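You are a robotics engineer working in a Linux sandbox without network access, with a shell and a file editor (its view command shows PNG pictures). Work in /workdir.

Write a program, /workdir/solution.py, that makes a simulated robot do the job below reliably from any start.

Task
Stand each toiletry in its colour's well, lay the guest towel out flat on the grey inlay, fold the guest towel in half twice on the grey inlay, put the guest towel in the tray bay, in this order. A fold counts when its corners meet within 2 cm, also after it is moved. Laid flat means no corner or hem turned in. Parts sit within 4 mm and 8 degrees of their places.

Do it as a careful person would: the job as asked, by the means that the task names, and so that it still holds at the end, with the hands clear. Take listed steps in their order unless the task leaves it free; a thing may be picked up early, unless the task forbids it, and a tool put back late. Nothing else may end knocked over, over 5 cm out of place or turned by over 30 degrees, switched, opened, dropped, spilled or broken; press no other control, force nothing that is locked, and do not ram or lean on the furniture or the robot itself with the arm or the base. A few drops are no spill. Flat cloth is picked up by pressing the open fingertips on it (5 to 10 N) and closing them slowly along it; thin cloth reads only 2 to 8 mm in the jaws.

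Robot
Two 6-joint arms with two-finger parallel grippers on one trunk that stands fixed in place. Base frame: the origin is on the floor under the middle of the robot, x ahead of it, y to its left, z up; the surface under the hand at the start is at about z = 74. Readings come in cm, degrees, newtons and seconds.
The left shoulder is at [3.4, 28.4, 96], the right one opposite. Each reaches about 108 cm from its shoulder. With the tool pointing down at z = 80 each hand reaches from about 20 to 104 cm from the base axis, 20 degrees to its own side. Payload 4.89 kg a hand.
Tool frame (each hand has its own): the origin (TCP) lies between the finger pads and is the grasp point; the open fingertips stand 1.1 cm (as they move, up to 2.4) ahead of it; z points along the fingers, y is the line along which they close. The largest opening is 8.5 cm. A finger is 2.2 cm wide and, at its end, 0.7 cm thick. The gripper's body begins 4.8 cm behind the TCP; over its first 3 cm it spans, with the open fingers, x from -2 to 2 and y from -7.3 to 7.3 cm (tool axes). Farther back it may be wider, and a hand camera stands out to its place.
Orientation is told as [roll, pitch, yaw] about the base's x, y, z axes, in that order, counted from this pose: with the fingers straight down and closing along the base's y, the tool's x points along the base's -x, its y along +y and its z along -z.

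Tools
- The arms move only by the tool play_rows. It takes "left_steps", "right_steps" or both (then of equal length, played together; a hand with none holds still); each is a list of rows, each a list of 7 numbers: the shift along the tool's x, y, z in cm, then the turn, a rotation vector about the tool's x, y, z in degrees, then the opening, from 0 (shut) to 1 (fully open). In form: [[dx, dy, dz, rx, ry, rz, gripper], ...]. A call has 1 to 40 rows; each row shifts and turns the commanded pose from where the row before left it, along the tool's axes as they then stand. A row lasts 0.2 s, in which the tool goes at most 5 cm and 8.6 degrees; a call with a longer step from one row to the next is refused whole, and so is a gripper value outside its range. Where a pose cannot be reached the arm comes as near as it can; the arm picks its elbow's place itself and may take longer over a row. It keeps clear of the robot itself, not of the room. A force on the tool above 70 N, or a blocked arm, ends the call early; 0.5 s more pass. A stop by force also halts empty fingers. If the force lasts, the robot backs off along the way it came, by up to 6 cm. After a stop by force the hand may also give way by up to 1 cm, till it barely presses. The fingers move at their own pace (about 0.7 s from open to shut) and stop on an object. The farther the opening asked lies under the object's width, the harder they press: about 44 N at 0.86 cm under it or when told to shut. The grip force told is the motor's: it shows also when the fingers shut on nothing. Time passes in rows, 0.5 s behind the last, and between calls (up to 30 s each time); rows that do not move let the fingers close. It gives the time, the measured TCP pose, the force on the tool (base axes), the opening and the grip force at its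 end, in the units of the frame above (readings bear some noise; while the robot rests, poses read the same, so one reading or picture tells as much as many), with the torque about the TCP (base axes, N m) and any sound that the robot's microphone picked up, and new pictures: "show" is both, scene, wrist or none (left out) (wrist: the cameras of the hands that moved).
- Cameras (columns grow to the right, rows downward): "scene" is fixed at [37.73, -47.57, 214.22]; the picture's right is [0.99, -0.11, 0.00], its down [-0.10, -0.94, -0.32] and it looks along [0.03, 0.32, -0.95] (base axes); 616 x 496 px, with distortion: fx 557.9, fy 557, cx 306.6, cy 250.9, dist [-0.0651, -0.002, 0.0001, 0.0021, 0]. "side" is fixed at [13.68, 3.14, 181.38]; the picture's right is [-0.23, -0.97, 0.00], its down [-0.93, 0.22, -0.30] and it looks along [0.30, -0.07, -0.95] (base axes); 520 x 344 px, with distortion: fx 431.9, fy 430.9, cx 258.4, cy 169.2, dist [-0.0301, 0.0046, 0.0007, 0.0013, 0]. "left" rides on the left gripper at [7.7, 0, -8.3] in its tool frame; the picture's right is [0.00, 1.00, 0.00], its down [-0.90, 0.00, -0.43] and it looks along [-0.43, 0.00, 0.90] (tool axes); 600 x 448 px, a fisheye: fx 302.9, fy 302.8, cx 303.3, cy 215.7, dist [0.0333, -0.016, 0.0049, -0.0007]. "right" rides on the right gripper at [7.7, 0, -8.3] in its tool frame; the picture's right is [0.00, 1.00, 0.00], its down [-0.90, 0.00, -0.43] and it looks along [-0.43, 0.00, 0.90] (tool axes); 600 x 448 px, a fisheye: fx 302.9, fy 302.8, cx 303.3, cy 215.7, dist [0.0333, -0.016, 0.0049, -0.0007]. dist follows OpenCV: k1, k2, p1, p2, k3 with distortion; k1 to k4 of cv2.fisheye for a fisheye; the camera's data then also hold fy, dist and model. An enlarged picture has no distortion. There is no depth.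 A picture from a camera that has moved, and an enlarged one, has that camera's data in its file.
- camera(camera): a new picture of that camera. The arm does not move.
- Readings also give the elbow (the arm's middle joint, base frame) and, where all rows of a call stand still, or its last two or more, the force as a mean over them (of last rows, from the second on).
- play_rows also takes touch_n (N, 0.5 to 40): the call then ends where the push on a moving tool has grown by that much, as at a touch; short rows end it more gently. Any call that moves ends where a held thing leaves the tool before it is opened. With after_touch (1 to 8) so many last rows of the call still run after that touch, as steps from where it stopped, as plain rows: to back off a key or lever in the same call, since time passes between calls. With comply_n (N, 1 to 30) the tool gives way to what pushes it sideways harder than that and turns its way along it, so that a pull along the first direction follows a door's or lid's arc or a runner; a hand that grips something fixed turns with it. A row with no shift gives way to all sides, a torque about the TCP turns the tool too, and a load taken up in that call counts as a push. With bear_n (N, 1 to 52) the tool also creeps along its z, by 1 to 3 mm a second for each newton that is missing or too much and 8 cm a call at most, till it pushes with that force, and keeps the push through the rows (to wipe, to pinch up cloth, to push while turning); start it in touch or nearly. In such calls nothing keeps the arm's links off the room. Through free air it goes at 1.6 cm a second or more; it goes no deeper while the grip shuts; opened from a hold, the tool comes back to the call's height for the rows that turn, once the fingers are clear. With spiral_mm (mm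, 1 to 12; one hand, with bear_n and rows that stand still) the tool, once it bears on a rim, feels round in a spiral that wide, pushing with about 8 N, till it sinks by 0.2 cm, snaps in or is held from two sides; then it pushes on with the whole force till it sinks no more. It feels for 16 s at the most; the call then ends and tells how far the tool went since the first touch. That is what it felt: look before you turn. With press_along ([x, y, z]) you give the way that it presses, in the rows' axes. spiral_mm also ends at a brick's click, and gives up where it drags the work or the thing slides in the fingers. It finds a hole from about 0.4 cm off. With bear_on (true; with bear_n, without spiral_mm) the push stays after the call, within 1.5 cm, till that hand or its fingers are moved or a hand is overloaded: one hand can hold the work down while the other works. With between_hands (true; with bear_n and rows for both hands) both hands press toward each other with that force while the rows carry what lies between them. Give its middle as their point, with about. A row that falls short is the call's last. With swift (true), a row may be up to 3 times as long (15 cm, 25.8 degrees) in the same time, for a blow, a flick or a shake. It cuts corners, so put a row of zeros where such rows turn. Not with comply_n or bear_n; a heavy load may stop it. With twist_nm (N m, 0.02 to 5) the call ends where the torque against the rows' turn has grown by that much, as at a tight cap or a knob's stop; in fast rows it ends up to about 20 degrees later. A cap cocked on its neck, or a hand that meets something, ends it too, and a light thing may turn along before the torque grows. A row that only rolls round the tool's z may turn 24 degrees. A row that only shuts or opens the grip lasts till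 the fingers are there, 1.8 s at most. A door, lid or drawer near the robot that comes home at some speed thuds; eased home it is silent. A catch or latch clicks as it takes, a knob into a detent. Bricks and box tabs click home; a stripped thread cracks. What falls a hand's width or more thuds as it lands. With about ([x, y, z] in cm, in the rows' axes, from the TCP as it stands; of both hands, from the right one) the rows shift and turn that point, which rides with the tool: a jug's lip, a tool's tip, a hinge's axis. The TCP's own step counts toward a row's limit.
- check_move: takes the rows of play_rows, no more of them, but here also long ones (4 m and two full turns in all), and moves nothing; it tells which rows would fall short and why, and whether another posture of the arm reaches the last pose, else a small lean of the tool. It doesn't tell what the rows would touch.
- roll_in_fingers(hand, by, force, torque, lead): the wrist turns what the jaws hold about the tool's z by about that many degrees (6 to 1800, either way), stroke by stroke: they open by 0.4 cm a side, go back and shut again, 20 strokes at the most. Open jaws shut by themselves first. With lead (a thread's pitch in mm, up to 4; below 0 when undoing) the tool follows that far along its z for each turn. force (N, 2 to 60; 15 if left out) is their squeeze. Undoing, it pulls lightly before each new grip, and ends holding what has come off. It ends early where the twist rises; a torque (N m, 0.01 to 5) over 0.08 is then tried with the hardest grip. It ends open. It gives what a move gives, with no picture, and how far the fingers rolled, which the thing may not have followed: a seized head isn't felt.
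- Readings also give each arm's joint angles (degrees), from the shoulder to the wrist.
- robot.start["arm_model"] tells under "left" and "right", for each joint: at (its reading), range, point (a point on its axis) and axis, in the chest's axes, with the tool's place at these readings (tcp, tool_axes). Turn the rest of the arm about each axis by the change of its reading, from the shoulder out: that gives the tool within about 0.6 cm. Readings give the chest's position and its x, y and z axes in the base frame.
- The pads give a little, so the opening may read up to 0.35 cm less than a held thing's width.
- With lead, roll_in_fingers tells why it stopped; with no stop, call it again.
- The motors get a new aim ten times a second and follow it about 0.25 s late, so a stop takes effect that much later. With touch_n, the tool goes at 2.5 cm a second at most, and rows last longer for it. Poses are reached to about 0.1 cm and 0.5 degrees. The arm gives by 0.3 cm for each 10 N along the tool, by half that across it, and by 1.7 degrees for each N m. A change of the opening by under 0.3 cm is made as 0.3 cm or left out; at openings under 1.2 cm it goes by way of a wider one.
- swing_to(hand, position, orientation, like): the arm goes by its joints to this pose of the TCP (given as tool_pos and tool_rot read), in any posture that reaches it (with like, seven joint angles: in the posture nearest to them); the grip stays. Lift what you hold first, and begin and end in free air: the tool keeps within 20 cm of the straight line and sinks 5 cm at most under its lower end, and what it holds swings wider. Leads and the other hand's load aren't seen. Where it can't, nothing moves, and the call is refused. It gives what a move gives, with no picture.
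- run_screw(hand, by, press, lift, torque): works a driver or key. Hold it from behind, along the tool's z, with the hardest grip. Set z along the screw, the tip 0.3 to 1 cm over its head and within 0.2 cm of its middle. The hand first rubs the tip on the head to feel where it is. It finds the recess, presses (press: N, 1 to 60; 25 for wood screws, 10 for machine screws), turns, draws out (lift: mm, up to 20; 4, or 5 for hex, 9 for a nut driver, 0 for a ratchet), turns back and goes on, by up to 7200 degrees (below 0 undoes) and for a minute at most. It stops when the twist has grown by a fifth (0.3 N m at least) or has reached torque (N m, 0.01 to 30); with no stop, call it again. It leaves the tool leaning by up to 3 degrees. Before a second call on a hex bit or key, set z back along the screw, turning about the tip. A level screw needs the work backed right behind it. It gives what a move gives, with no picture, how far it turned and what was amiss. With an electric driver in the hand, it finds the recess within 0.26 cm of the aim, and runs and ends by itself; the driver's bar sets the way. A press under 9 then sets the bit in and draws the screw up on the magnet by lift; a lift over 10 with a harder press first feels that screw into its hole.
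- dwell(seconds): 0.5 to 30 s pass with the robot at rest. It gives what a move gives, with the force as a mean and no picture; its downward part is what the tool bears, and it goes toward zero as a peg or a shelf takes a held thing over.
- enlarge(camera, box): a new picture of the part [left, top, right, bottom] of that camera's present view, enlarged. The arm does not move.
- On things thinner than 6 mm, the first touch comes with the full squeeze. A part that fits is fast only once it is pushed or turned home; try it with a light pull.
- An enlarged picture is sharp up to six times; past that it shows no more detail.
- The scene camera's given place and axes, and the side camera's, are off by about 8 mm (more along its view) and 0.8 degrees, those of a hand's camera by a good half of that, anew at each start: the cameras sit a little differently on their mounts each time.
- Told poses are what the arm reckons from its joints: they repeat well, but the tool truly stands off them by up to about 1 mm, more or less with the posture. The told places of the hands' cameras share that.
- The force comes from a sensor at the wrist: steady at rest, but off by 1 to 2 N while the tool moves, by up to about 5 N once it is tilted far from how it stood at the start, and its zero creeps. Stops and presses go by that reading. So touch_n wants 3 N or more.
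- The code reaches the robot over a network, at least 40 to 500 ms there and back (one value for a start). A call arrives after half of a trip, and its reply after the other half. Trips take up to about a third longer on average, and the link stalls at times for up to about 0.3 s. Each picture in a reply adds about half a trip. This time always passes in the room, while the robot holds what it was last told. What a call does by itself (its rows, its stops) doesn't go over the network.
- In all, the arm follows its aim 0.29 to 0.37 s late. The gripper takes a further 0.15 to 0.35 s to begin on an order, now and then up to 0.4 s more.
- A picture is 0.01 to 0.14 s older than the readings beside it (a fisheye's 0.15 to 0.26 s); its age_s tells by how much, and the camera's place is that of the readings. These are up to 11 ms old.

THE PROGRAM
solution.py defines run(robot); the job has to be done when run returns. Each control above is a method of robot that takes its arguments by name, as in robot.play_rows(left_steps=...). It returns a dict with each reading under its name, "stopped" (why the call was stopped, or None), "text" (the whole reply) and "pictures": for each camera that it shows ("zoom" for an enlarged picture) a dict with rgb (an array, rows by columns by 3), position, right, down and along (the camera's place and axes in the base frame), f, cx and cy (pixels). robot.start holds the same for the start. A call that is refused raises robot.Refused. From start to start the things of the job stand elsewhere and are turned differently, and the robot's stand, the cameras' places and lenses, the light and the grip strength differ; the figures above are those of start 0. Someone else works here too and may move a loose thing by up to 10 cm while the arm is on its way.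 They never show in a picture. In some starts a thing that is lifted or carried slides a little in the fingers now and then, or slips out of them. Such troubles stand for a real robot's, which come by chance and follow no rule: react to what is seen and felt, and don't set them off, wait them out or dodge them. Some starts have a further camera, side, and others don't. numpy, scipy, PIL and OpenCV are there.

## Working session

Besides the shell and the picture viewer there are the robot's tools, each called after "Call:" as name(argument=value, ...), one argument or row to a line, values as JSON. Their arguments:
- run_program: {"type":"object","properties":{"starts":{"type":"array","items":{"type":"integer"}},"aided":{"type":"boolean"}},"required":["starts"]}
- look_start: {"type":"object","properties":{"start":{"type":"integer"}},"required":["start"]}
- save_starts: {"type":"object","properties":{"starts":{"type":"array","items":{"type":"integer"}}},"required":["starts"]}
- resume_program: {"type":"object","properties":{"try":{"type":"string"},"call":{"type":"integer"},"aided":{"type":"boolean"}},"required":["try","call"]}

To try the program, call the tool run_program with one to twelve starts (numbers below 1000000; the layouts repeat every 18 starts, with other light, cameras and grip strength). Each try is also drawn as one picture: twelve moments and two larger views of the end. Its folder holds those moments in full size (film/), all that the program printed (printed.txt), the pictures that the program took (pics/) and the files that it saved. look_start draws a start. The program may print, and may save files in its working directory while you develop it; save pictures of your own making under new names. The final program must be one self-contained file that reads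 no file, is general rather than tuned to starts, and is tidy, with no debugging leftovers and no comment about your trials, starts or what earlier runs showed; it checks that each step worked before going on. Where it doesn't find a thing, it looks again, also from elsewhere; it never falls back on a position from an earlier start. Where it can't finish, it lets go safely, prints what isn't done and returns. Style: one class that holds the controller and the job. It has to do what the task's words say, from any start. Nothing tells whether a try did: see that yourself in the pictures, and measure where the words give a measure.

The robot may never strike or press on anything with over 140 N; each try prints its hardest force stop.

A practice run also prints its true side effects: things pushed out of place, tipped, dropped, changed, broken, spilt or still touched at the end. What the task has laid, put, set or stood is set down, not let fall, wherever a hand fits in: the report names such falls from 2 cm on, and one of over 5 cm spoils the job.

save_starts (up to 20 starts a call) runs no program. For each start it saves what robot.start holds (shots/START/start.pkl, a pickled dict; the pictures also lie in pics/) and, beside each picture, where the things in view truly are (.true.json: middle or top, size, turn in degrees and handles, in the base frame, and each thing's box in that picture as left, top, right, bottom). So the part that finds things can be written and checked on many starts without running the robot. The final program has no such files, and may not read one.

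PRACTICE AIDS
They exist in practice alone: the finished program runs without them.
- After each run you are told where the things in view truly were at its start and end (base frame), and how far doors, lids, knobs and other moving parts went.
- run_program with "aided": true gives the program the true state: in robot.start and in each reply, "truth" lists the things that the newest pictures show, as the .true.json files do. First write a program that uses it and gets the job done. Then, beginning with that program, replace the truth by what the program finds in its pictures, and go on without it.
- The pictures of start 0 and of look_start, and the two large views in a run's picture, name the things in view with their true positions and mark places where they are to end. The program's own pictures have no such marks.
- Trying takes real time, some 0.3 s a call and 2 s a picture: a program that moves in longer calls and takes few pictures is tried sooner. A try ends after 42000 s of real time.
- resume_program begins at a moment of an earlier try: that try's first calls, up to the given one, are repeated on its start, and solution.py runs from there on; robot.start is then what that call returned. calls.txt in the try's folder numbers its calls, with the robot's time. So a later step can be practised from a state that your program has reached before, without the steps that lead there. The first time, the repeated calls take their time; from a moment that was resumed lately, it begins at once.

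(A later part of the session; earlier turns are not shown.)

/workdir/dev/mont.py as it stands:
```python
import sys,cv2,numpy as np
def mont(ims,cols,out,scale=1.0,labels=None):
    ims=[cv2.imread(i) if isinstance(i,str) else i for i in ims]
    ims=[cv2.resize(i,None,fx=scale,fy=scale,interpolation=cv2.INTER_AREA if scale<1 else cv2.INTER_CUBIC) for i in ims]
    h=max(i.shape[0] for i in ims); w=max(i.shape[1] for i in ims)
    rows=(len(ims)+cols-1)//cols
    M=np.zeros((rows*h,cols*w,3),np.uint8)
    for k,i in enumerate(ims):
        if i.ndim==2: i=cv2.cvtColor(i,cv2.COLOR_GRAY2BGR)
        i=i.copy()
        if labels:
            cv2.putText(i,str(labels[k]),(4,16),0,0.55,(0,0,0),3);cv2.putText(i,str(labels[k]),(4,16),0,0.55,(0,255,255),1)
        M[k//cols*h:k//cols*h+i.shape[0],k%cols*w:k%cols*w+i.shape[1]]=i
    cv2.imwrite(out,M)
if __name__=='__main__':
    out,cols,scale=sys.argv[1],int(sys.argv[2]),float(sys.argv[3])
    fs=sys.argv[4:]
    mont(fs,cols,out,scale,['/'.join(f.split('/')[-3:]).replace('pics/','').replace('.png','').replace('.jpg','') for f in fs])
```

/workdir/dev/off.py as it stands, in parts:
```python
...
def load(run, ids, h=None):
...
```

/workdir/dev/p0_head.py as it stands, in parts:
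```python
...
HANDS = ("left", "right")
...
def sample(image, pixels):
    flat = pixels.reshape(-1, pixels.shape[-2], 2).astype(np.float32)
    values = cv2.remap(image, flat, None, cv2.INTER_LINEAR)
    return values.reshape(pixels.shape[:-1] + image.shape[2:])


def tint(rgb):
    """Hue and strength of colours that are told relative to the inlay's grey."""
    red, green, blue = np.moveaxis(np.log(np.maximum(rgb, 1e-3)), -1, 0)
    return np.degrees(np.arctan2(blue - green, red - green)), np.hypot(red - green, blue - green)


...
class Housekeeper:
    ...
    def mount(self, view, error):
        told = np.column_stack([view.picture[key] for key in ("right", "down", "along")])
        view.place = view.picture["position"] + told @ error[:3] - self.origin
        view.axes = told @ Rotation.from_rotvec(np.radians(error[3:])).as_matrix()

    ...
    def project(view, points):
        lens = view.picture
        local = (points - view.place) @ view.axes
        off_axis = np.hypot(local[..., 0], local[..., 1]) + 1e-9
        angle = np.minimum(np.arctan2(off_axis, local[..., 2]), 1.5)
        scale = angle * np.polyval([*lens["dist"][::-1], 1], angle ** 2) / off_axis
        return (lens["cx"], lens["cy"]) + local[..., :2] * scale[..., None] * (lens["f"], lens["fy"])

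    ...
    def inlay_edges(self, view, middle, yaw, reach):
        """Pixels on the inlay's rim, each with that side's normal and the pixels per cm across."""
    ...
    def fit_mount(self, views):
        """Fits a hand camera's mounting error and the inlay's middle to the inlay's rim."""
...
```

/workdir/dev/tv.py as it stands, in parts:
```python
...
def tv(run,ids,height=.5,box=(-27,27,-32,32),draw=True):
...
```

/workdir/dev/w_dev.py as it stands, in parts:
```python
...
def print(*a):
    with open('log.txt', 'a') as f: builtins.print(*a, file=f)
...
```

```bash
cd /workdir/dev; cat p2_bottles.py
```

```text
    # ---------------------------------------------------------------- planning grasps

    def obstacles(self, but=None):
        """The height of all that is in the way, but for one bottle that is to be handled."""
        heap = np.minimum(distance_from(~self.towel), HEAP_HEIGHT)
        if but is not None:
            away = span(self.map_points, self.middle(but)[:2])
            heap = np.minimum(heap, 0.7 * np.maximum(away - 5, 0))
        heights = np.maximum(self.ground(), np.float32(heap))
        for bottle in self.bottles.values():
            if but is None or bottle.name != but.name:
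                for rings in self.bottle_rings(bottle):
                    heights = np.maximum(heights, np.float32(map_polygon(rings) * rings[..., 2].max()))
        return heights

    @staticmethod
    def widened(heights):
        """The obstacles with ever wider margins around them, by margin."""
        return {cells * CELL: cv2.dilate(heights, cv2.getStructuringElement(
            cv2.MORPH_ELLIPSE, (2 * cells + 1,) * 2)) for cells in (0, 1, 2, 4, 6)}

    def strain(self, hand, place, axes):
        """How awkward a pose is for the arm: without end if out of reach or too near a wall."""
        arm = self.arm(hand, place, axes)
        if (not 24 < arm.stretch < 80 or abs(arm.bend) > 55 or abs(arm.roll) > 160 or arm.wall < 7.2
                or arm.housings[:, 2].min() < 13 or (SIDE[hand] * arm.housings[:, 1]).min() < -18):
            return np.inf
        lean = np.degrees(np.arccos(np.clip(-axes[2, 2], -1, 1)))
        return ((arm.roll / 150) ** 2 + (lean / 50) ** 2 + (arm.bend / 60) ** 2
                + 0.15 * max(10 - arm.wall, 0) + 0.1 * max(arm.stretch - 74, 0))

    @staticmethod
    def girth(held, slack=0.0):
        """The opening that fits around a bottle which is held so in the tool frame."""
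        kind = TOILETRIES[held.name]
        return min((kind.height if abs(held.axis[1]) > 0.7 else 2 * kind.radius) + slack, OPEN)

    def best_pose(self, hand, held, goal, margins, slack):
        """The cheapest pose that brings a bottle, held so in the tool frame, to a goal."""
        shape = self.gripper_shape(self.girth(held, slack))
        points = np.vstack([shape.reshape(-1, 3), CAMERA_BOX])
        headroom = np.interp(points[:, 2], [-8, -2.5, -1.5], [1.2, 0.7, 0.15])
        if goal.axis[2] > 0.95:
            normals = [unit(np.cross(goal.axis, way)) for way in raised(CIRCLE, 0)]
        else:
            normals = [turn(goal.axis, roll) @ unit(np.cross(goal.axis, UP)) for roll in range(0, 360, 12)]
        across = np.eye(3)[0 if abs(held.axis[1]) > 0.7 else 1]
        grasp = np.array([np.cross(across, held.axis), across, held.axis])
        best = (np.inf, None)
        for normal in normals:
            axes = np.column_stack([np.cross(normal, goal.axis), normal, goal.axis]) @ grasp
            place = goal.foot - axes @ held.foot
            cost = self.strain(hand, place, axes) + 3 * abs(axes[2, 1]) if abs(axes[2, 1]) < 0.3 else np.inf
            if cost < best[0]:
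                body = place + points @ axes.T
                room = [margin for margin, heights in margins.items()
                        if (body[:, 2] - headroom > map_value(heights, body)).all()]
                cost += 0.8 / (max(room) + 0.15) if room else np.inf
                if cost < best[0]:
                    best = (cost, (place, axes))
        return best

    @staticmethod
    def hold(bottle, tilt, higher=0.0):
        """A bottle in the tool frame, when the fingers meet its axis at this tilt. In place of a tilt,
        a side tells where the cap is when the fingers take the bottle by its ends."""
        kind = TOILETRIES[bottle.name]
        if tilt in BY_THE_ENDS:
            axis = np.array([0.0, SIDE[tilt], 0.0])
            ahead = tip_ahead(kind.height) - min(kind.radius - 0.4, 1.1) + higher
            return Bottle(bottle.name, ahead * UP - kind.height / 2 * axis, axis)
        shoulder = kind.height - CAP_HEIGHT
        axis = turn([0, 1, 0], -tilt) @ -UP
        pads = (tip_ahead(2 * kind.radius) - 1.1) * UP
        pad_depth = 0.3 + higher + 1.1 * np.abs(axis).sum()
        if bottle.axis[2] > 0.95:
            level = max(shoulder - 0.9 + higher, TRAY_TOP - TRAY_FLOOR + pad_depth)
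            return Bottle(bottle.name, pads - level * axis, axis)
        below = unit(UP - axis * axis[2]) * max(pad_depth - kind.radius, 0)
        return Bottle(bottle.name, pads + below - (shoulder / 2 + 0.3) * axis, axis)

    def plan_transfer(self, hand, bottle, goal, tilts):
        """The cheapest way to take a bottle and put it at a goal with one grasp, or None."""
        margins = self.widened(self.obstacles(but=bottle))
        best = None
        for (slack, higher), tilt in product(((1.8, 0.0), (1.0, 0.0), (1.0, 0.5)), tilts):
            held = self.hold(bottle, tilt, higher)
            cost, take = self.best_pose(hand, held, bottle, margins, slack)
            cost += 2 / slack + 2 * higher
            if cost < (best.cost if best else np.inf):
                more, put = self.best_pose(hand, held, goal, margins, RELEASE_SLACK)
                if cost + more < (best.cost if best else np.inf):
                    best = SimpleNamespace(cost=cost + more, hand=hand, bottle=bottle, goal=goal,
                                           held=held, take=take, put=put, slack=slack)
        return best

    def relay_spots(self, bottle):
        """Free places on the inlay that both hands reach, the best first."""
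        room = distance_from((self.obstacles(but=bottle) > 0.3) | self.clutter)
        spots = np.mgrid[-10:10:2.0, -18:14:2.0].reshape(2, -1).T
        merit = np.minimum(map_value(room, spots), 9) - 0.12 * span(spots, [-4, -14])
        chosen = []
        for spot in spots[np.argsort(-merit)]:
            if map_value(room, spot) > 4 and all(span(spot, other) > 7 for other in chosen):
                chosen.append(spot)
        return [raised(spot, 0) for spot in chosen[:3]]

    def plan_for(self, bottle):
        """A bottle's next move: into its well, else upright on the inlay, else lying handier."""
        name, upright = bottle.name, bottle.axis[2] > 0.95
        hands = HANDS if bottle.foot[1] > -8 else HANDS[::-1]
        spots, choices = self.relay_spots(bottle), []
        if bottle.axis[2] > 0.995 and bottle.foot[1] < 16:
            choices.append(("right", Bottle(name, self.well(name), UP), range(-35, 1, 5)))
        tilts = range(-45, 46, 15) if upright else [*range(-65, -24, 5), *range(25, 66, 5)]
        choices += [(hand, Bottle(name, spot, UP), tilts) for spot, hand in product(spots, hands)]
        if not upright:
            by_the_sides = [*range(-130, -49, 10), *range(50, 131, 10)]
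            for tilts, spot, hand, heading in product((by_the_sides, BY_THE_ENDS), spots, hands, (150, -100, 100)):
                axis = turn(UP, heading * SIDE[hand])[:, 0]
                lying = Bottle(name, spot + TOILETRIES[name].radius * UP - 3 * axis, axis)
                choices.append((hand, lying, tilts))
        plans = (self.plan_transfer(hand, bottle, goal, tilts) for hand, goal, tilts in choices)
        return next(filter(None, plans), None)

    # ---------------------------------------------------------------- the toiletries

    def clear_level(self, hand, poses):
        """The lowest height of the TCP at which hand and load clear everything in these poses."""
        heights = cv2.dilate(self.obstacles(), np.ones((21, 21)))
        points = [self.gripper_shape(self.opening[hand]), self.gripper_shape(self.width(hand)), CAMERA_BOX]
        points += [self.bottle_rings(self.held[hand])] if self.held[hand] else []
        points = np.vstack([part.reshape(-1, 3) for part in points])
        body = np.vstack([raised(place, 0) + points @ axes.T for place, axes in poses])
        return (map_value(heights, body) + 1.5 - body[:, 2]).max()

    def travel(self, goals):
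        """Takes hands to poses by way of a height that clears everything."""
        lifted, arrived = {}, {}
        for hand, goal in goals.items():
            start = self.pose(hand)
            ends = [self.coordinates(hand, *pose) for pose in (start, goal)]
            level = self.clear_level(hand, map(self.pose_at, np.linspace(*ends, 30)))
            lifted[hand] = (raised(start[0], max(start[0][2], level)), start[1])
            arrived[hand] = (raised(goal[0], max(goal[0][2], level)), goal[1])
        self.move(lifted, lifted, arrived, arrived, goals)

    def look_from(self, **stations):
        """Views of the hands named, each from its station (x, y, z, yaw, pitch)."""
        self.opening.update(dict.fromkeys(stations, OPEN))
        self.travel({hand: (np.array(station[:3], float), attitude(*station[3:]))
                     for hand, station in stations.items()})
        return [self.look(hand) for hand in stations]

    def stands_in_well(self, name, views):
        """Whether a bottle's contours, colour and white cap show at its well, last from above."""
        bottle = self.trace_bottle(views[-1], Bottle(name, self.well(name), UP), np.eye(3)[:2])
        patches = self.patches(views, name, self.middle(bottle))
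        if not patches or span(bottle.foot, self.well(name)) > 0.6:
            return False
        cap = self.sketch(patches[-1], self.bottle_rings(bottle)) == 4
        return patches[-1].white[cap].mean() > 0.25 and self.agreement(patches, bottle) > 0.12

    def survey(self):
        """Finds tray, towel, board and toiletries, looking farther afield for what is missing."""
        views = self.look_from(left=(-11, 16, 25, -90, 26), right=(-6, -24, 26, 0, 15))
        views += self.look_from(left=(11, 16, 25, -90, 26), right=(9, -28, 22, 0, 15))
        views += self.look_at_tray()
        self.see_towel(views, 2)
        self.find_board(views)
        self.seated = {name for name in TOILETRIES if self.stands_in_well(name, views[3:])}
        self.bottles = {name: Bottle(name, self.well(name), UP) for name in self.seated}
        for station in (None, (-10, 14, 15), (12, 14, 15), (-10, 32, 15), (12, 32, 10), (20, 18, -5)):
            if station:
                x, y, pitch = station
                views += self.look_from(left=(x, y, 22, 0, pitch), right=(x, -y - 4, 22, 0, pitch))
            for name in TOILETRIES.keys() - self.bottles.keys():
                bottle = self.find_bottle(name, views)
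                if bottle:
                    self.bottles[name] = bottle
            if len(self.bottles) == len(TOILETRIES):
                break
        self.clutter = self.unknown_things(views)

    def stand_aside(self, hand, always=False):
        if always or SIDE[hand] * self.arm(hand, *self.pose(hand)).housings[0, 1] < 30:
            self.travel({hand: (np.array([-4, 33 * SIDE[hand], 26.0]), attitude())})

    def hover(self, bottle, place, axes, clearance):
        """The pose from which the fingers come straight down on both sides of a bottle."""
        rise = unit(UP - axes[:, 1] * axes[2, 1])
        return place + rise * (self.bottle_rings(bottle)[..., 2].max() + clearance - place[2]), axes

    def close_in(self, bottle):
        """Plans a bottle's next move, and refines it by a look from just above the grasp."""
        name = bottle.name
        for _ in range(3):
            plan = self.plan_for(bottle)
            require(plan, f"the {name} toiletry cannot be reached")
            self.stand_aside(OTHER[plan.hand])
            self.opening[plan.hand] = OPEN
            place, axes = self.hover(bottle, *plan.take, 4.0)
            place[2] = max(place[2], self.clear_level(plan.hand, [(place, axes)]))
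            self.travel({plan.hand: (place, axes)})
            view = self.look(plan.hand)
            close = self.patches([view], name, self.middle(bottle))
            freedom = (np.eye(3)[:2], [] if bottle.axis[2] > 0.95 else [UP])
            seen = self.trace_bottle(view, self.fit_bottle(close, bottle, *freedom), *freedom)
            require(self.agreement(close, seen) > 0.4, f"the {name} toiletry is not where it was")
            self.bottles[name] = seen
            if seen.axis @ bottle.axis > 0.98 and span(self.middle(seen), self.middle(bottle)) < 0.7:
                axes = Rotation.from_rotvec(np.cross(bottle.axis, seen.axis)).as_matrix() @ plan.take[1]
                plan.bottle, plan.take = seen, (seen.foot - axes @ plan.held.foot, axes)
                return plan
            bottle = seen
        raise RuntimeError(f"the {name} toiletry does not keep still")

    def take(self, plan):
        hand, bottle = plan.hand, plan.bottle
        width = self.girth(plan.held)
        self.grip([hand], self.girth(plan.held, plan.slack))
        self.move({hand: self.hover(bottle, *plan.take, 3.2)}, speed=6)
        touched = self.move({hand: plan.take}, speed=2.5, smooth=1, touch_n=7)
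        require(not touched or span(self.pose(hand)[0], plan.take[0]) < 0.4, "the fingers met something")
        self.grip([hand], width - SQUEEZE, rows=3)
        self.rest()
        place, axes = self.pose(hand)
        foot, axis = (bottle.foot - place) @ axes, bottle.axis @ axes
        foot[1], axis[1] = plan.held.foot[1], plan.held.axis[1]
        self.held[hand] = Bottle(bottle.name, foot, unit(axis))
        del self.bottles[bottle.name]
        if not (-0.55 < self.width(hand) - width < 0.3 and self.reading[hand + "_finger_force"] > 8):
            self.let_go(hand)
            raise RuntimeError(f"the {bottle.name} toiletry is not in the fingers")

    def carried(self, hand):
        held, (place, axes) = self.held[hand], self.pose(hand)
        return Bottle(held.name, place + axes @ held.foot, axes @ held.axis)

    def glimpse(self, hand):
        """Where in the tool frame the held bottle's foot is seen."""
        place, axes = self.pose(hand)
        return (self.trace_bottle(self.look(hand), self.carried(hand), axes.T[::2]).foot - place) @ axes

    def aim(self, hand, goal, axes, above):
        """The pose near these axes that brings the held bottle this far above a goal."""
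        held = self.held[hand]
        error = np.cross(axes @ held.axis, goal.axis)
        axes = turn(error, np.degrees(np.arctan2(span(error, 0), axes @ held.axis @ goal.axis))) @ axes
        return {hand: (goal.foot + above * UP - axes @ held.foot, axes)}

    def put(self, plan):
        """Carries the held bottle to its goal and sets it down by touch."""
        hand, goal, axes = plan.hand, plan.goal, plan.put[1]
        if span(goal.foot, self.well(goal.name)) < 1:
            self.sink_into_well(hand, goal, axes)
        else:
            self.travel(self.aim(hand, goal, axes, 2.5))
            touched = self.move(self.aim(hand, goal, axes, -1.5), speed=1.3, smooth=1, touch_n=4)
            require(touched, f"the {goal.name} toiletry did not touch down")
        self.let_go(hand)

    def sink_into_well(self, hand, goal, axes):
        depth, before = TRAY_TOP - TRAY_FLOOR, self.glimpse(hand)
        self.travel(self.aim(hand, goal, axes, depth + 2.5))
        slide = self.glimpse(hand) - before
        if span(slide, 0) > 0.25:
            self.held[hand] = self.held[hand]._replace(foot=self.held[hand].foot + slide)
        self.move(self.aim(hand, goal, axes, depth + 0.6), speed=2.5, smooth=1, touch_n=5)
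        self.move(self.aim(hand, goal, axes, depth + 0.4), self.aim(hand, goal, axes, -1.2),
                  speed=0.8, smooth=1, touch_n=4)
        for search in ({}, {"spiral_mm": 3}, {"spiral_mm": 8}):
            if self.carried(hand).foot[2] > TRAY_FLOOR + 0.7:
                self.play({hand: [[0] * 6 + [self.opening[hand]]] * 10}, bear_n=7,
                          press_along=list(-self.pose(hand)[1][2]), **search)
        require(self.carried(hand).foot[2] < TRAY_FLOOR + 0.9,
                f"the {goal.name} toiletry does not enter its well")

    def let_go(self, hand):
        bottle = self.carried(hand)
        self.grip([hand], self.girth(self.held[hand], RELEASE_SLACK), rows=3)
        self.held[hand] = None
        place, axes = self.hover(bottle, *self.pose(hand), 3.0)
        self.move({hand: (place, axes)}, {hand: (raised(place, 13), axes)}, speed=8, smooth=3)
        self.bottles[bottle.name] = bottle

    def lay_aside(self, hand):
        """Sets a held bottle down on a free place of the inlay."""
        if self.reading[hand + "_finger_force"] < 5:
            self.held[hand] = None
            return
        bottle, axes = self.carried(hand), self.pose(hand)[1]
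        spot = [*self.relay_spots(bottle), np.zeros(3)][0]
        drop = bottle.foot[2] - self.bottle_rings(bottle)[..., 2].min()
        goal = Bottle(bottle.name, spot + drop * UP, bottle.axis)
        self.travel(self.aim(hand, goal, axes, 3))
        self.move(self.aim(hand, goal, axes, -2), speed=1.2, smooth=1, touch_n=4)
        self.let_go(hand)

    def attempt(self, step, *arguments, **options):
        """Runs a step. Tells whether it went through, and says why if not."""
        try:
            step(*arguments, **options)
        except (RuntimeError, ValueError, LookupError, cv2.error, self.robot.Refused) as trouble:
            print(f"{step.__name__}: {trouble}")
            return False
        return True

    def free_hands(self):
        for hand in HANDS * 3:
            if self.held[hand]:
                self.attempt(self.lay_aside, hand)
            elif self.opening[hand] == 0:
                self.attempt(self.put_towel_down)

    def advance_a_toiletry(self):
        """Surveys the table and brings one toiletry, move by move, into its well."""
        self.survey()
        if len(self.seated) == len(TOILETRIES):
            return
        waiting = [name for name in reversed(TOILETRIES) if name in self.bottles.keys() - self.seated]
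        waiting.sort(key=lambda name: self.setbacks[name] // 2)
        name = next((name for name in waiting if self.plan_for(self.bottles[name])), None)
        require(name, "no toiletry can be reached")
        self.setbacks[name] += 1
        bottle = self.bottles[name]
        for _ in range(3):
            plan = self.close_in(bottle)
            self.take(plan)
            self.put(plan)
            bottle = plan.goal
            if span(bottle.foot, self.well(name)) < 1:
                self.seated.add(name)
                break

    def stand_toiletries(self):
        """Goes on till a survey shows each toiletry in its well."""
        for _ in range(30):
            all_put = len(self.seated) == len(TOILETRIES)
            done = self.attempt(self.advance_a_toiletry)
            self.free_hands()
            if all_put and done and len(self.seated) == len(TOILETRIES):
                return
```

```bash
cd /workdir/dev; head -20 ../runs/044_start50/log.txt | cut -c1-170; cat > t_cal.py <<'E'
from off import *
run=sys.argv[1]
h,vs=load(run,range(1,9))
print(h.origin,h.grey,[t['centre'] for t in vs[0].truth or [] if 'inlay' in t['name']])
for v in vs: h.mount(v,np.zeros(6))
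for hand in HANDS:
    V=[v for v in vs if v.hand==hand]
    print(hand,[len(h.inlay_edges(v,np.zeros(2),0,2.2)) for v in V])
    try: print(h.fit_mount(V))
    except Exception as e: print(e)
mont([v.picture['rgb'][...,::-1].copy() for v in vs],4,'/workdir/view/a.jpg',0.55,[str(i) for i in range(8)])
E
python3 t_cal.py ../runs/044_start50
```

```text
  #1 t2 work>calibrate L 0.0,20.0,30.0/0,15,-0 F0,-0,0 w8.53/0 R -0.0,-20.0,30.1/0,15,0 F-0,-1,0 w8.53/0 
  #2 V1 left work>calibrate
  #3 V2 right work>calibrate
  #4 t6 work>calibrate L -0.9,17.1,26.0/-33,12,70 F-1,-0,0 w8.53/0 R -1.0,-17.0,26.0/33,12,-70 F-2,0,0 w8.53/0 
  #5 V3 left work>calibrate
  #6 V4 right work>calibrate
  #7 t10 work>calibrate L -12.1,18.0,16.0/-0,10,-0 F1,-0,0 w8.53/0 R -12.0,-18.0,16.0/0,10,0 F0,-0,0 w8.53/0 
  #8 V5 left work>calibrate
  #9 V6 right work>calibrate
  #10 t14 work>calibrate L -1.0,21.0,26.0/10,2,-80 F-0,-0,1 w8.53/0 R -1.0,-20.9,26.1/-10,2,80 F-0,0,0 w8.53/0 
  #11 V7 left work>calibrate
  #12 V8 right work>calibrate
calibrate: the inlay is not clear
FAILED calibrate
  #13 t19 work>calibrate L -0.0,20.0,36.0/0,15,-0 F0,-1,-0 w8.53/0 R -0.2,-20.0,36.0/0,15,-0 F-0,0,-0 w8.53/0 
  #14 V9 left work>calibrate
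  #15 V10 right work>calibrate
  #16 t23 work>calibrate L -1.1,16.9,26.1/-33,12,70 F-0,0,0 w8.53/0 R -0.9,-17.0,26.0/33,12,-70 F-2,0,1 w8.53/0 
  #17 V11 left work>calibrate
  #18 V12 right work>calibrateTraceback (most recent call last):
  File "/workdir/dev/t_cal.py", line 4, in <module>
    print(h.origin,h.grey,[t['centre'] for t in vs[0].truth or [] if 'inlay' in t['name']])
                           ~^^^^^^^^^^
KeyError: 'centre'
```

View /workdir/view/a.jpg

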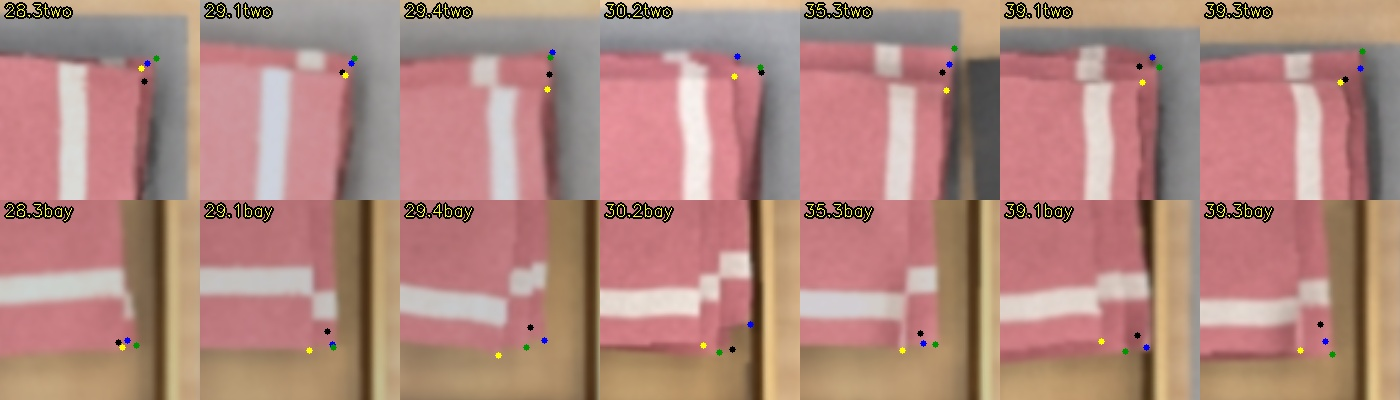

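```bash
cd /workdir/dev; sed -i "s/\[t\['centre'\] for t in/[t for t in/" t_cal.py; python3 t_cal.py ../runs/044_start50
```

```text
[56.41 -0.77 74.  ] {'left': array([255.81, 258.07, 258.14], dtype=float32), 'right': array([207.98, 199.36, 193.88], dtype=float32)} [{'name': 'grey inlay', 'top': [56.0, -1.0, 74.0], 'size': [50.0, 38.0], 'yaw': -90.0}]
left [30, 77, 15, 28]
the inlay is not clear
right [289, 299, 184, 197]
(array([-0.32, -0.13, -0.18,  0.22,  0.36, -0.17]), array([-0.49, -0.11]))
```

View /workdir/view/a.jpg

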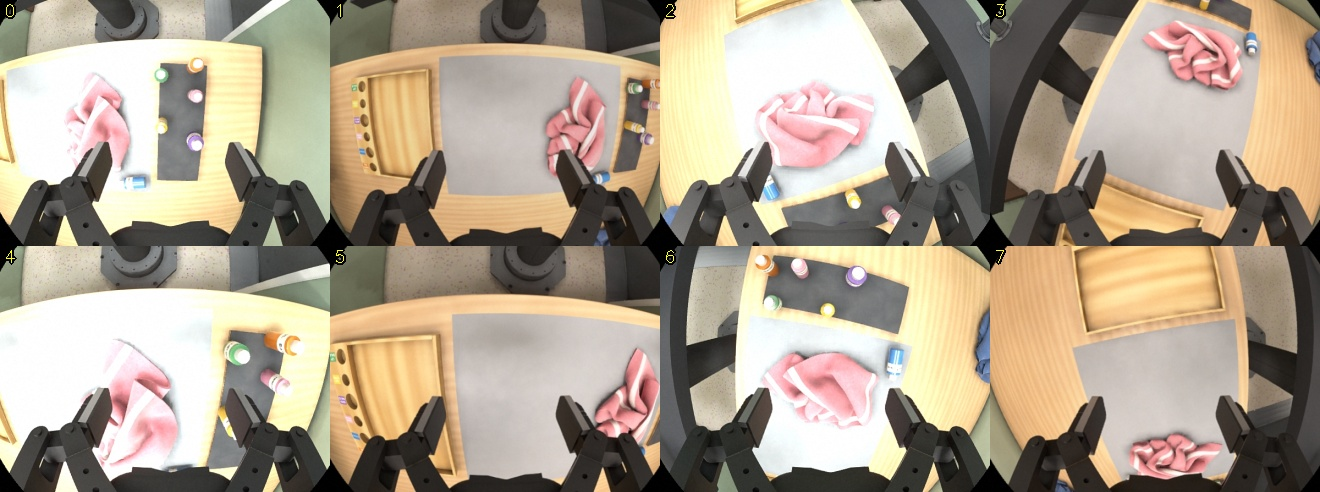

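```bash
cd /workdir/dev; grep -n "SQUARED\|^TRUE" ../runs/044_start51/log.txt | head -16 | cut -c1-150; grep "SEEN" ../runs/044_start51/log.txt | sed -n 6,9p | cut -c1-220; grep -n "inspect_towel" ../runs/044_start51/log.txt | grep " V" | sed -n 6,15p | cut -c1-60; ls /workdir/shots | wc -l; ls /workdir/shots | tr '\n' ' '; python3 - <<'E'
import glob,pickle,numpy as np
S={}
for r in sorted(glob.glob('/workdir/runs/*')):
    f=sorted(glob.glob(r+'/v*.pkl'))
    if len(f)<10: continue
    try: d=pickle.load(open(f[9],'rb')); S[r.split('start')[-1]]=[int(max(d['grey'][k])) for k in ('left','right')]
    except Exception as e: pass
print(S)
E
```

```text
341:TRUE  -7.1,6.1,0.3 | 6.1,-0.5,0.3 | 5.8,10.1,0.3 | -19.0,6.6,0.3 top 7.1 open 0.27 
358:SQUARED False sides 23.4,16.0,24.3,5.4 out 4.2 in 2.6
367:TRUE  -4.6,30.7,3.3 | -6.0,-0.0,0.3 | -8.5,6.0,0.9 | -5.6,26.0,28.8 top 29.8 open 0.27 
419:TRUE  -13.3,11.0,0.3 | 11.8,-23.9,1.0 | -11.3,-11.2,0.3 | 12.9,23.8,0.3 top 3.3 open 0.6 
447:TRUE  13.1,21.7,0.4 | 12.5,-22.5,1.4 | -16.6,-22.1,0.3 | -16.0,22.3,1.1 top 1.4 open 1.0 
455:SQUARED False sides 29.4,44.2,29.2,44.7 out 0.6 in 11.0
480:TRUE  -18.1,20.7,0.3 | -16.3,-24.0,0.3 | 13.0,-22.8,1.1 | 11.4,21.6,0.3 top 1.1 open 1.0 
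488:SQUARED False sides 29.4,44.6,29.6,44.9 out 0.7 in 10.1
513:TRUE  12.6,22.6,0.4 | 13.1,-21.9,1.5 | -16.3,-22.6,0.3 | -16.5,22.0,0.3 top 1.5 open 1.0 
521:SQUARED False sides 29.6,44.4,29.0,44.8 out 0.6 in 10.8
546:TRUE  -16.3,22.3,0.3 | -16.3,-22.2,0.3 | 13.0,-22.6,1.0 | 13.4,21.9,0.9 top 1.0 open 1.0 
554:SQUARED False sides 29.5,44.5,29.9,44.6 out 0.4 in 11.2
579:TRUE  12.8,21.7,0.7 | 12.4,-22.7,1.5 | -16.6,-22.4,0.3 | -16.3,22.2,0.3 top 1.5 open 1.0 
587:SQUARED False sides 29.4,44.4,29.2,44.8 out 0.6 in 10.6
596:TRUE  -12.4,26.9,2.7 | 0.7,-4.6,1.5 | -9.9,15.2,0.6 | -6.2,27.7,28.7 top 29.9 open 0.38 
624:TRUE  -11.9,12.2,0.3 | 13.3,-23.5,1.5 | -12.1,-11.8,0.3 | 11.8,24.2,1.2 top 2.9 open 0.58 
SEEN area 1255 -16.4,-22.3 45 f0.3 s0.9 | 12.9,-22.8 139 f0.7 s-1.0 | 12.6,-4.7 -135 f0.1 s0.0 | 12.8,1.0 114 f2.1 s0.0 | 13.1,21.4 -133 f0.4 s1.0 | -15.9,22.6 -45 f0.4 s-0.9
SEEN area 1260 -16.0,-24.2 46 f0.4 s0.9 | 13.3,-23.2 136 f0.6 s-0.9 | 11.9,-4.4 -134 f0.3 s0.0 | 11.9,3.3 118 f1.1 s0.0 | 11.1,21.6 -136 f0.3 s0.9 | -17.9,20.8 -43 f0.1 s-0.8
SEEN area 1260 -16.0,-24.2 46 f0.4 s0.9 | 13.3,-23.2 136 f0.6 s-0.9 | 11.9,-4.4 -134 f0.3 s0.0 | 11.9,3.3 118 f1.1 s0.0 | 11.1,21.6 -136 f0.3 s0.9 | -17.9,20.8 -43 f0.1 s-0.8
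SEEN area 1258 -16.1,-23.0 46 f0.4 s0.9 | 13.6,-22.3 140 f0.7 s-0.9 | 13.2,-4.2 -134 f0.4 s0.0 | 12.9,1.2 115 f1.9 s0.0 | 12.3,22.2 -129 f0.5 s1.0 | -16.0,22.0 -43 f0.4 s-0.9
446:  #348 V90 left spread_towel>inspect_towel>look_from
448:  #349 V91 right spread_towel>inspect_towel>look_from
450:  #351 V92 left spread_towel>inspect_towel>look_from
452:  #353 V93 left spread_towel>inspect_towel>look_from
453:  #354 V94 right spread_towel>inspect_towel>look_from
479:  #372 V95 left spread_towel>inspect_towel>look_from
481:  #373 V96 right spread_towel>inspect_towel>look_from
483:  #375 V97 left spread_towel>inspect_towel>look_from
485:  #377 V98 left spread_towel>inspect_towel>look_from
486:  #378 V99 right spread_towel>inspect_towel>look_from
38
0 1 10 11 12 13 14 15 16 17 18 19 2 20 21 22 23 24 25 26 27 28 29 3 30 31 32 33 34 35 36 37 4 5 6 7 8 9 {'1': [160, 163], '10': [170, 170], '11': [179, 174], '13': [198, 181], '15': [158, 148], '17': [200, 183], '3': [229, 207], '4': [143, 168], '5': [181, 207], '6': [152, 171], '8': [179, 170], '9': [179, 184], '12': [169, 171], '14': [171, 190], '0': [214, 243], '2': [190, 209], '7': [206, 213], '18': [170, 171], '19': [187, 168], '20': [198, 195], '21': [236, 222], '22': [192, 185], '23': [196, 182], '24': [214, 235], '25': [160, 171], '26': [152, 166], '27': [164, 154], '16': [209, 213], '28': [211, 216], '29': [205, 225], '30': [166, 169], '31': [210, 226], '32': [161, 165], '33': [224, 197], '34': [178, 180], '35': [188, 200], '36': [195, 193], '37': [161, 161], '38': [168, 170], '39': [162, 184], '40': [153, 166], '41': [168, 209], '42': [205, 199], '43': [170, 197], '44': [168, 156], '45': [218, 231], '46': [164, 200], '47': [197, 199], '48': [214, 193], '49': [195, 183], '50': [258, 207], '51': [172, 205]}
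```

```bash
cd /workdir/dev; python3 - <<'E'
from tv import *
run='/workdir/runs/044_start51'
h,vs=load(run,range(90,95))
ims=[cv2.resize(tv(run,range(90,95)),(600,448))]+[v.picture['rgb'][...,::-1].copy() for v in vs]
for v in vs:
    px=h.project(v,np.array([[8,-2,.5],[0,-10,.5],[17,-10,0]])); c=sample(v.rgb,px); print(v.hand,sample(v.picture['rgb'],px).tolist(),np.array(tint(c)).T.ravel(), (v.picture['rgb'][200,300]+4.)/v.rgb[200,300])
mont(ims,3,'/workdir/view/a.jpg',0.7,list('012345'))
E
```

```text
left [[41, 39, 35], [223, 143, 149], [23, 23, 21]] [-55.63   0.13   3.39   0.46 -78.24   0.09] [160.94 165.5  167.2 ]
right [[228, 161, 160], [229, 143, 146], [189, 188, 185]] [   1.63    0.32    4.94    0.46 -132.78    0.  ] [189.84 188.23 187.41]
left [[33, 32, 26], [22, 22, 18], [23, 23, 18]] [-74.8    0.17 -92.22   0.18 -86.01   0.19] [192.32 195.96 196.34]
left [[33, 33, 29], [27, 27, 24], [31, 29, 27]] [-79.23   0.11 -86.52   0.12 -35.46   0.06] [192.59 196.12 195.23]
right [[49, 41, 35], [251, 163, 168], [196, 195, 191]] [ -48.85    0.21    6.35    0.42 -144.61    0.  ] [189.51 188.95 188.68]
```

View /workdir/view/a.jpg

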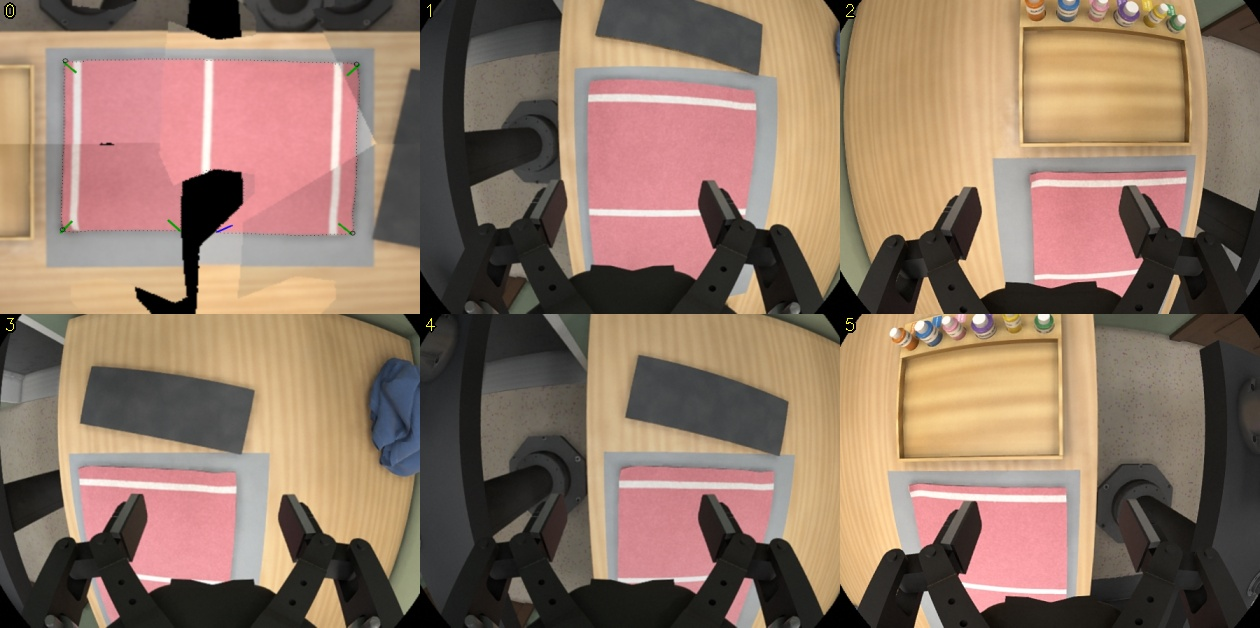

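```bash
cd /workdir/dev; for s in 43 46; do echo == $s; grep -n "SURVEY\|^see_to_towel\|^lay_out\|force\b\|stopped\|above\|^WORK" ../runs/044_start$s/log.txt | cut -c1-135 | awk '{k=$0; sub(/^[0-9]+:/,"",k); k=substr(k,1,24); if (k!=p) print; p=k}' | sed -n '5,32p'; done; python3 - <<'E'
import glob,pickle,numpy as np
for s in (43,46):
    last=None
    for f in sorted(glob.glob(f'/workdir/runs/044_start{s}/v*.pkl'),key=lambda f:int(f.split('/v')[-1][:-4])):
        d=pickle.load(open(f,'rb'))
        for t in d['truth'] or []:
            if t['name'].endswith('tray'):
                c=np.array([*(np.array(t.get('centre',t.get('top')))-d['origin'])[:2],t.get('yaw',0)])
                if last is None or np.abs(c-last).max()>0.5: print(s,f[-8:],d['where'],c.round(1)); last=c
E
```

```text
== 43
75:  #63 t123 stand_toiletries>advance_a_toiletry>put L -4.2,-13.8,5.8/-11,-11,-45 F-0,0,1 w3.19/30 stopped in row 12 (left hand): the 
95:  #78 t152 advance_a_toiletry>put>sink_into_well R 6.1,-48.9,7.9/-10,-17,-30 F0,0,1 w3.16/30 stopped in row 7 (right hand): the forc
97:  #80 t158 advance_a_toiletry>put>sink_into_well R 6.1,-48.8,6.4/-10,-18,-30 F-0,0,2 w3.16/30 stopped in row 10 (right hand): it san
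109:SURVEY tray [ -0.99 -40.54  -0.03] ['blue', 'orange'] purple err -0.38,0.29,-0.00 tilt 0/0 yellow err -0.33,0.29,-0.00 tilt 0/0 gre
120:  #99 t198 stand_toiletries>advance_a_toiletry>put L -3.9,-14.0,2.7/0,0,-30 F0,0,1 w2.52/31 stopped in row 13 (left hand): the forc
135:  #111 t228 stand_toiletries>advance_a_toiletry>put R -2.5,-13.7,3.8/-14,54,15 F-2,-0,2 w2.55/30 stopped in row 12 (right hand): th
154:  #125 t254 advance_a_toiletry>put>sink_into_well R 1.4,-49.1,7.8/-10,-17,-30 F0,0,1 w2.55/30 stopped in row 5 (right hand): the fo
156:  #127 t261 advance_a_toiletry>put>sink_into_well R 1.2,-48.9,6.2/-10,-16,-30 F-0,-0,2 w2.55/30 stopped in row 10 (right hand): it 
168:SURVEY tray [ -0.92 -40.52   0.16] ['blue', 'orange', 'pink'] purple err -0.34,0.23,-0.00 tilt 0/0 yellow err -0.35,0.36,-0.00 tilt
179:  #146 t301 stand_toiletries>advance_a_toiletry>put L -4.1,-14.0,4.5/0,-0,-45 F0,0,0 w3.56/31 stopped in row 12 (left hand): the fo
199:  #161 t332 advance_a_toiletry>put>sink_into_well R -3.6,-48.9,5.0/-7,-13,-30 F-0,0,1 w3.56/30 stopped in row 17 (right hand): the 
211:SURVEY tray [ -0.93 -40.56   0.08] ['blue', 'orange', 'pink', 'purple'] yellow err -0.34,0.33,-0.00 tilt 0/0 green err -0.31,-0.21,
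222:  #180 t370 stand_toiletries>advance_a_toiletry>put L -4.1,-14.0,6.2/-0,-0,-45 F0,1,0 w2.41/30 stopped in row 12 (left hand): the f
242:  #195 t402 advance_a_toiletry>put>sink_into_well R -8.5,-49.0,6.7/-4,-15,-15 F0,0,1 w2.41/30 stopped in row 18 (right hand): the f
254:SURVEY tray [ -0.92 -40.55   0.16] ['blue', 'orange', 'pink', 'purple', 'yellow'] green err -0.37,-0.17,0.00 tilt 90/90 real 500
265:  #214 t441 stand_toiletries>advance_a_toiletry>put L -2.9,-14.6,2.8/5,9,-30 F0,-0,0 w2.91/31 stopped in row 13 (left hand): the fo
280:  #226 t471 stand_toiletries>advance_a_toiletry>put R -2.6,-13.7,2.7/-15,53,15 F-3,-0,1 w2.91/30 stopped in row 12 (right hand): th
299:  #240 t498 advance_a_toiletry>put>sink_into_well R -13.2,-49.0,4.9/-3,-4,-45 F-0,0,0 w2.91/30 stopped in row 17 (right hand): the 
312:SURVEY tray [ -0.77 -40.67  -0.65] ['blue', 'green', 'orange', 'pink', 'purple', 'yellow'] real 616
376:lay_out: the towel shows no corner to take
608:see_to_towel: the corners do not meet after the first fold
801:lay_out: the towel's opposite corners were not found
920:see_to_towel: the corners do not meet after the first fold
943:lay_out: the towel shows no corner to take
1045:  #773 t1649 lay_out>unfold>stretch L -7.6,12.6,23.0/-2,3,-84 F-1,-0,-1 w0.00/0 R -7.4,-21.8,32.1/0,-0,76 F-0,0,-1 w0.45/31 stoppe
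1046:lay_out: stopped in row 31 (left hand): the held thing left the tool; the commanded pose is now the measured one
1152:  #851 t1838 spread_towel>lay_out>stretch L -8.0,19.6,37.4/-0,0,-86 F-1,-0,-1 w0.45/6 R -8.0,-22.6,37.4/0,0,88 F0,1,1 w0.08/0 stop
1153:lay_out: stopped in row 1 (right hand): the held thing left the tool; the commanded pose is now the measured one
== 46
66:SURVEY tray [ -0.95 -40.56  -0.02] ['orange'] pink err 0.06,0.05,-0.00 tilt 90/90 purple err 0.02,-0.00,-0.00 tilt 0/0 green err 0.0
77:  #65 t133 stand_toiletries>advance_a_toiletry>put L -4.0,-18.0,6.0/-0,-0,-45 F0,-0,1 w3.20/30 stopped in row 13 (left hand): the fo
97:  #80 t164 advance_a_toiletry>put>sink_into_well R 6.3,-49.0,8.0/-10,-17,-30 F1,1,0 w3.20/32 stopped in row 5 (right hand): the forc
99:  #82 t172 advance_a_toiletry>put>sink_into_well R 6.2,-48.8,6.4/-10,-17,-30 F0,1,1 w3.20/31 stopped in row 10 (right hand): it sank
111:SURVEY tray [ -0.89 -40.55  -0.03] ['blue', 'orange'] pink err 0.07,0.05,-0.00 tilt 90/90 purple err 0.01,-0.03,-0.00 tilt 0/0 gree
122:  #101 t214 stand_toiletries>advance_a_toiletry>put L -3.2,-17.8,3.5/0,23,-32 F0,0,0 w2.56/31 stopped in row 12 (left hand): the fo
137:  #113 t245 stand_toiletries>advance_a_toiletry>put R -2.5,-17.7,3.8/-14,53,15 F1,-4,-2 w2.56/31 stopped in row 12 (right hand): th
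155:  #126 t270 advance_a_toiletry>put>sink_into_well R 1.7,-49.1,7.8/-10,-18,-30 F1,1,1 w2.56/32 stopped in row 7 (right hand): the fo
156:  #127 t272 advance_a_toiletry>put>sink_into_well R 1.7,-49.1,7.8/-10,-17,-30 F0,1,1 w2.56/32 stopped in row 3 (right hand): the fo
158:  #129 t285 advance_a_toiletry>put>sink_into_well R 1.5,-48.8,6.2/-10,-17,-30 F-0,1,2 w2.56/31 stopped in row 10 (right hand): it s
163:  #132 t308 stand_toiletries>free_hands>lay_aside R -3.6,-18.1,5.6/-10,-17,-30 F0,0,1 w2.56/31 stopped in row 9 (right hand): the f
175:SURVEY tray [ -0.54 -39.92  -0.53] ['blue', 'orange'] pink err -0.02,-0.08,0.00 tilt 0/0 purple err 0.01,-0.03,-0.00 tilt 0/0 green
191:  #154 t355 advance_a_toiletry>put>sink_into_well R 1.9,-48.4,7.9/-7,-13,-30 F-0,-0,2 w2.56/31 stopped in row 7 (right hand): the f
192:  #155 t357 advance_a_toiletry>put>sink_into_well R 1.9,-48.4,7.9/-7,-13,-30 F-1,0,1 w2.56/31 stopped in row 3 (right hand): the fo
194:  #157 t367 advance_a_toiletry>put>sink_into_well R 1.6,-48.2,6.4/-8,-12,-30 F-0,0,2 w2.56/31 stopped in row 10 (right hand): it sa
199:  #160 t391 stand_toiletries>free_hands>lay_aside R -3.7,-18.0,5.7/-8,-12,-30 F0,0,1 w2.56/32 stopped in row 8 (right hand): the fo
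211:SURVEY tray [ -0.25 -39.35  -1.6 ] ['blue', 'orange'] pink err -0.09,-0.04,0.00 tilt 0/0 purple err 0.02,-0.01,-0.00 tilt 0/0 green
222:  #179 t435 stand_toiletries>advance_a_toiletry>put L 7.7,-15.8,4.4/-8,-13,-30 F1,-1,2 w3.60/31 stopped in row 14 (left hand): the 
242:  #194 t468 advance_a_toiletry>put>sink_into_well R -3.2,-47.5,5.1/-13,-8,-60 F-0,-0,2 w3.60/31 stopped in row 18 (right hand): the
254:SURVEY tray [ -0.24 -39.34  -1.63] ['blue', 'orange', 'purple'] pink err -0.09,-0.07,0.00 tilt 0/0 green err 0.04,0.10,0.00 tilt 0/
265:  #213 t512 stand_toiletries>advance_a_toiletry>put L 7.8,-15.8,6.1/-8,-13,-30 F1,-1,1 w2.37/30 stopped in row 13 (left hand): the 
285:  #228 t544 advance_a_toiletry>put>sink_into_well R -7.9,-47.6,6.7/-2,-4,-30 F-1,-0,1 w2.37/31 stopped in row 17 (right hand): the 
297:SURVEY tray [ -0.22 -39.34  -1.73] ['blue', 'orange', 'purple', 'yellow'] pink err -0.11,-0.07,0.00 tilt 0/0 green err 0.04,0.11,0.
308:  #247 t586 stand_toiletries>advance_a_toiletry>put L 8.0,-16.0,4.3/0,0,-30 F1,-0,2 w2.96/31 stopped in row 12 (left hand): the for
328:  #262 t619 advance_a_toiletry>put>sink_into_well R -12.6,-47.5,4.9/0,-0,-30 F-1,-1,1 w2.96/31 stopped in row 16 (right hand): the 
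340:SURVEY tray [ -0.26 -39.35  -1.59] ['blue', 'green', 'orange', 'purple', 'yellow'] pink err -0.09,-0.07,0.00 tilt 0/0 real 797
357:  #285 t668 advance_a_toiletry>put>sink_into_well R 1.7,-47.8,6.2/-7,-13,-30 F-0,0,2 w2.56/31 stopped in row 18 (right hand): the f
370:SURVEY tray [ -0.27 -39.38  -1.64] ['blue', 'green', 'orange', 'pink', 'purple', 'yellow'] real 853
43 v001.pkl work>calibrate [ -3.6 -43.3 -90. ]
43 v003.pkl work>calibrate [ -1.2 -40.3 -90. ]
43 v091.pkl spread_towel>inspect_towel>look_from [ -1.  -40.9 -90. ]
43 v237.pkl measure_towel>inspect_towel>look_from [ -1.3 -40.6 -91. ]
43 v242.pkl measure_towel>inspect_towel>look_from [ -1.8 -40.1 -93. ]
43 v247.pkl measure_towel>inspect_towel>look_from [ -2.3 -39.6 -96. ]
43 v263.pkl measure_towel>inspect_towel>look_from [ -2.7 -39.3 -97. ]
43 v268.pkl measure_towel>inspect_towel>look_from [  -3.3  -38.8 -100. ]
43 v273.pkl measure_towel>inspect_towel>look_from [  -4.3  -37.3 -104. ]
43 v288.pkl spread_towel>inspect_towel>look_from [  -4.1  -37.1 -105. ]
43 v307.pkl measure_towel>inspect_towel>look_from [  -4.4  -36.5 -107. ]
46 v001.pkl work>calibrate [ -6.7 -39.5 -90. ]
46 v003.pkl work>calibrate [ -0.7 -40.5 -90. ]
46 v037.pkl advance_a_toiletry>survey>look_from [ -0.5 -39.9 -91. ]
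46 v045.pkl advance_a_toiletry>survey>look_from [ -0.2 -39.3 -92. ]
46 v246.pkl measure_towel>inspect_towel>look_from [ -0.8 -38.8 -94. ]
46 v251.pkl measure_towel>inspect_towel>look_from [ -1.5 -39.  -94. ]
46 v267.pkl measure_towel>inspect_towel>look_from [ -2.5 -37.6 -99. ]
```

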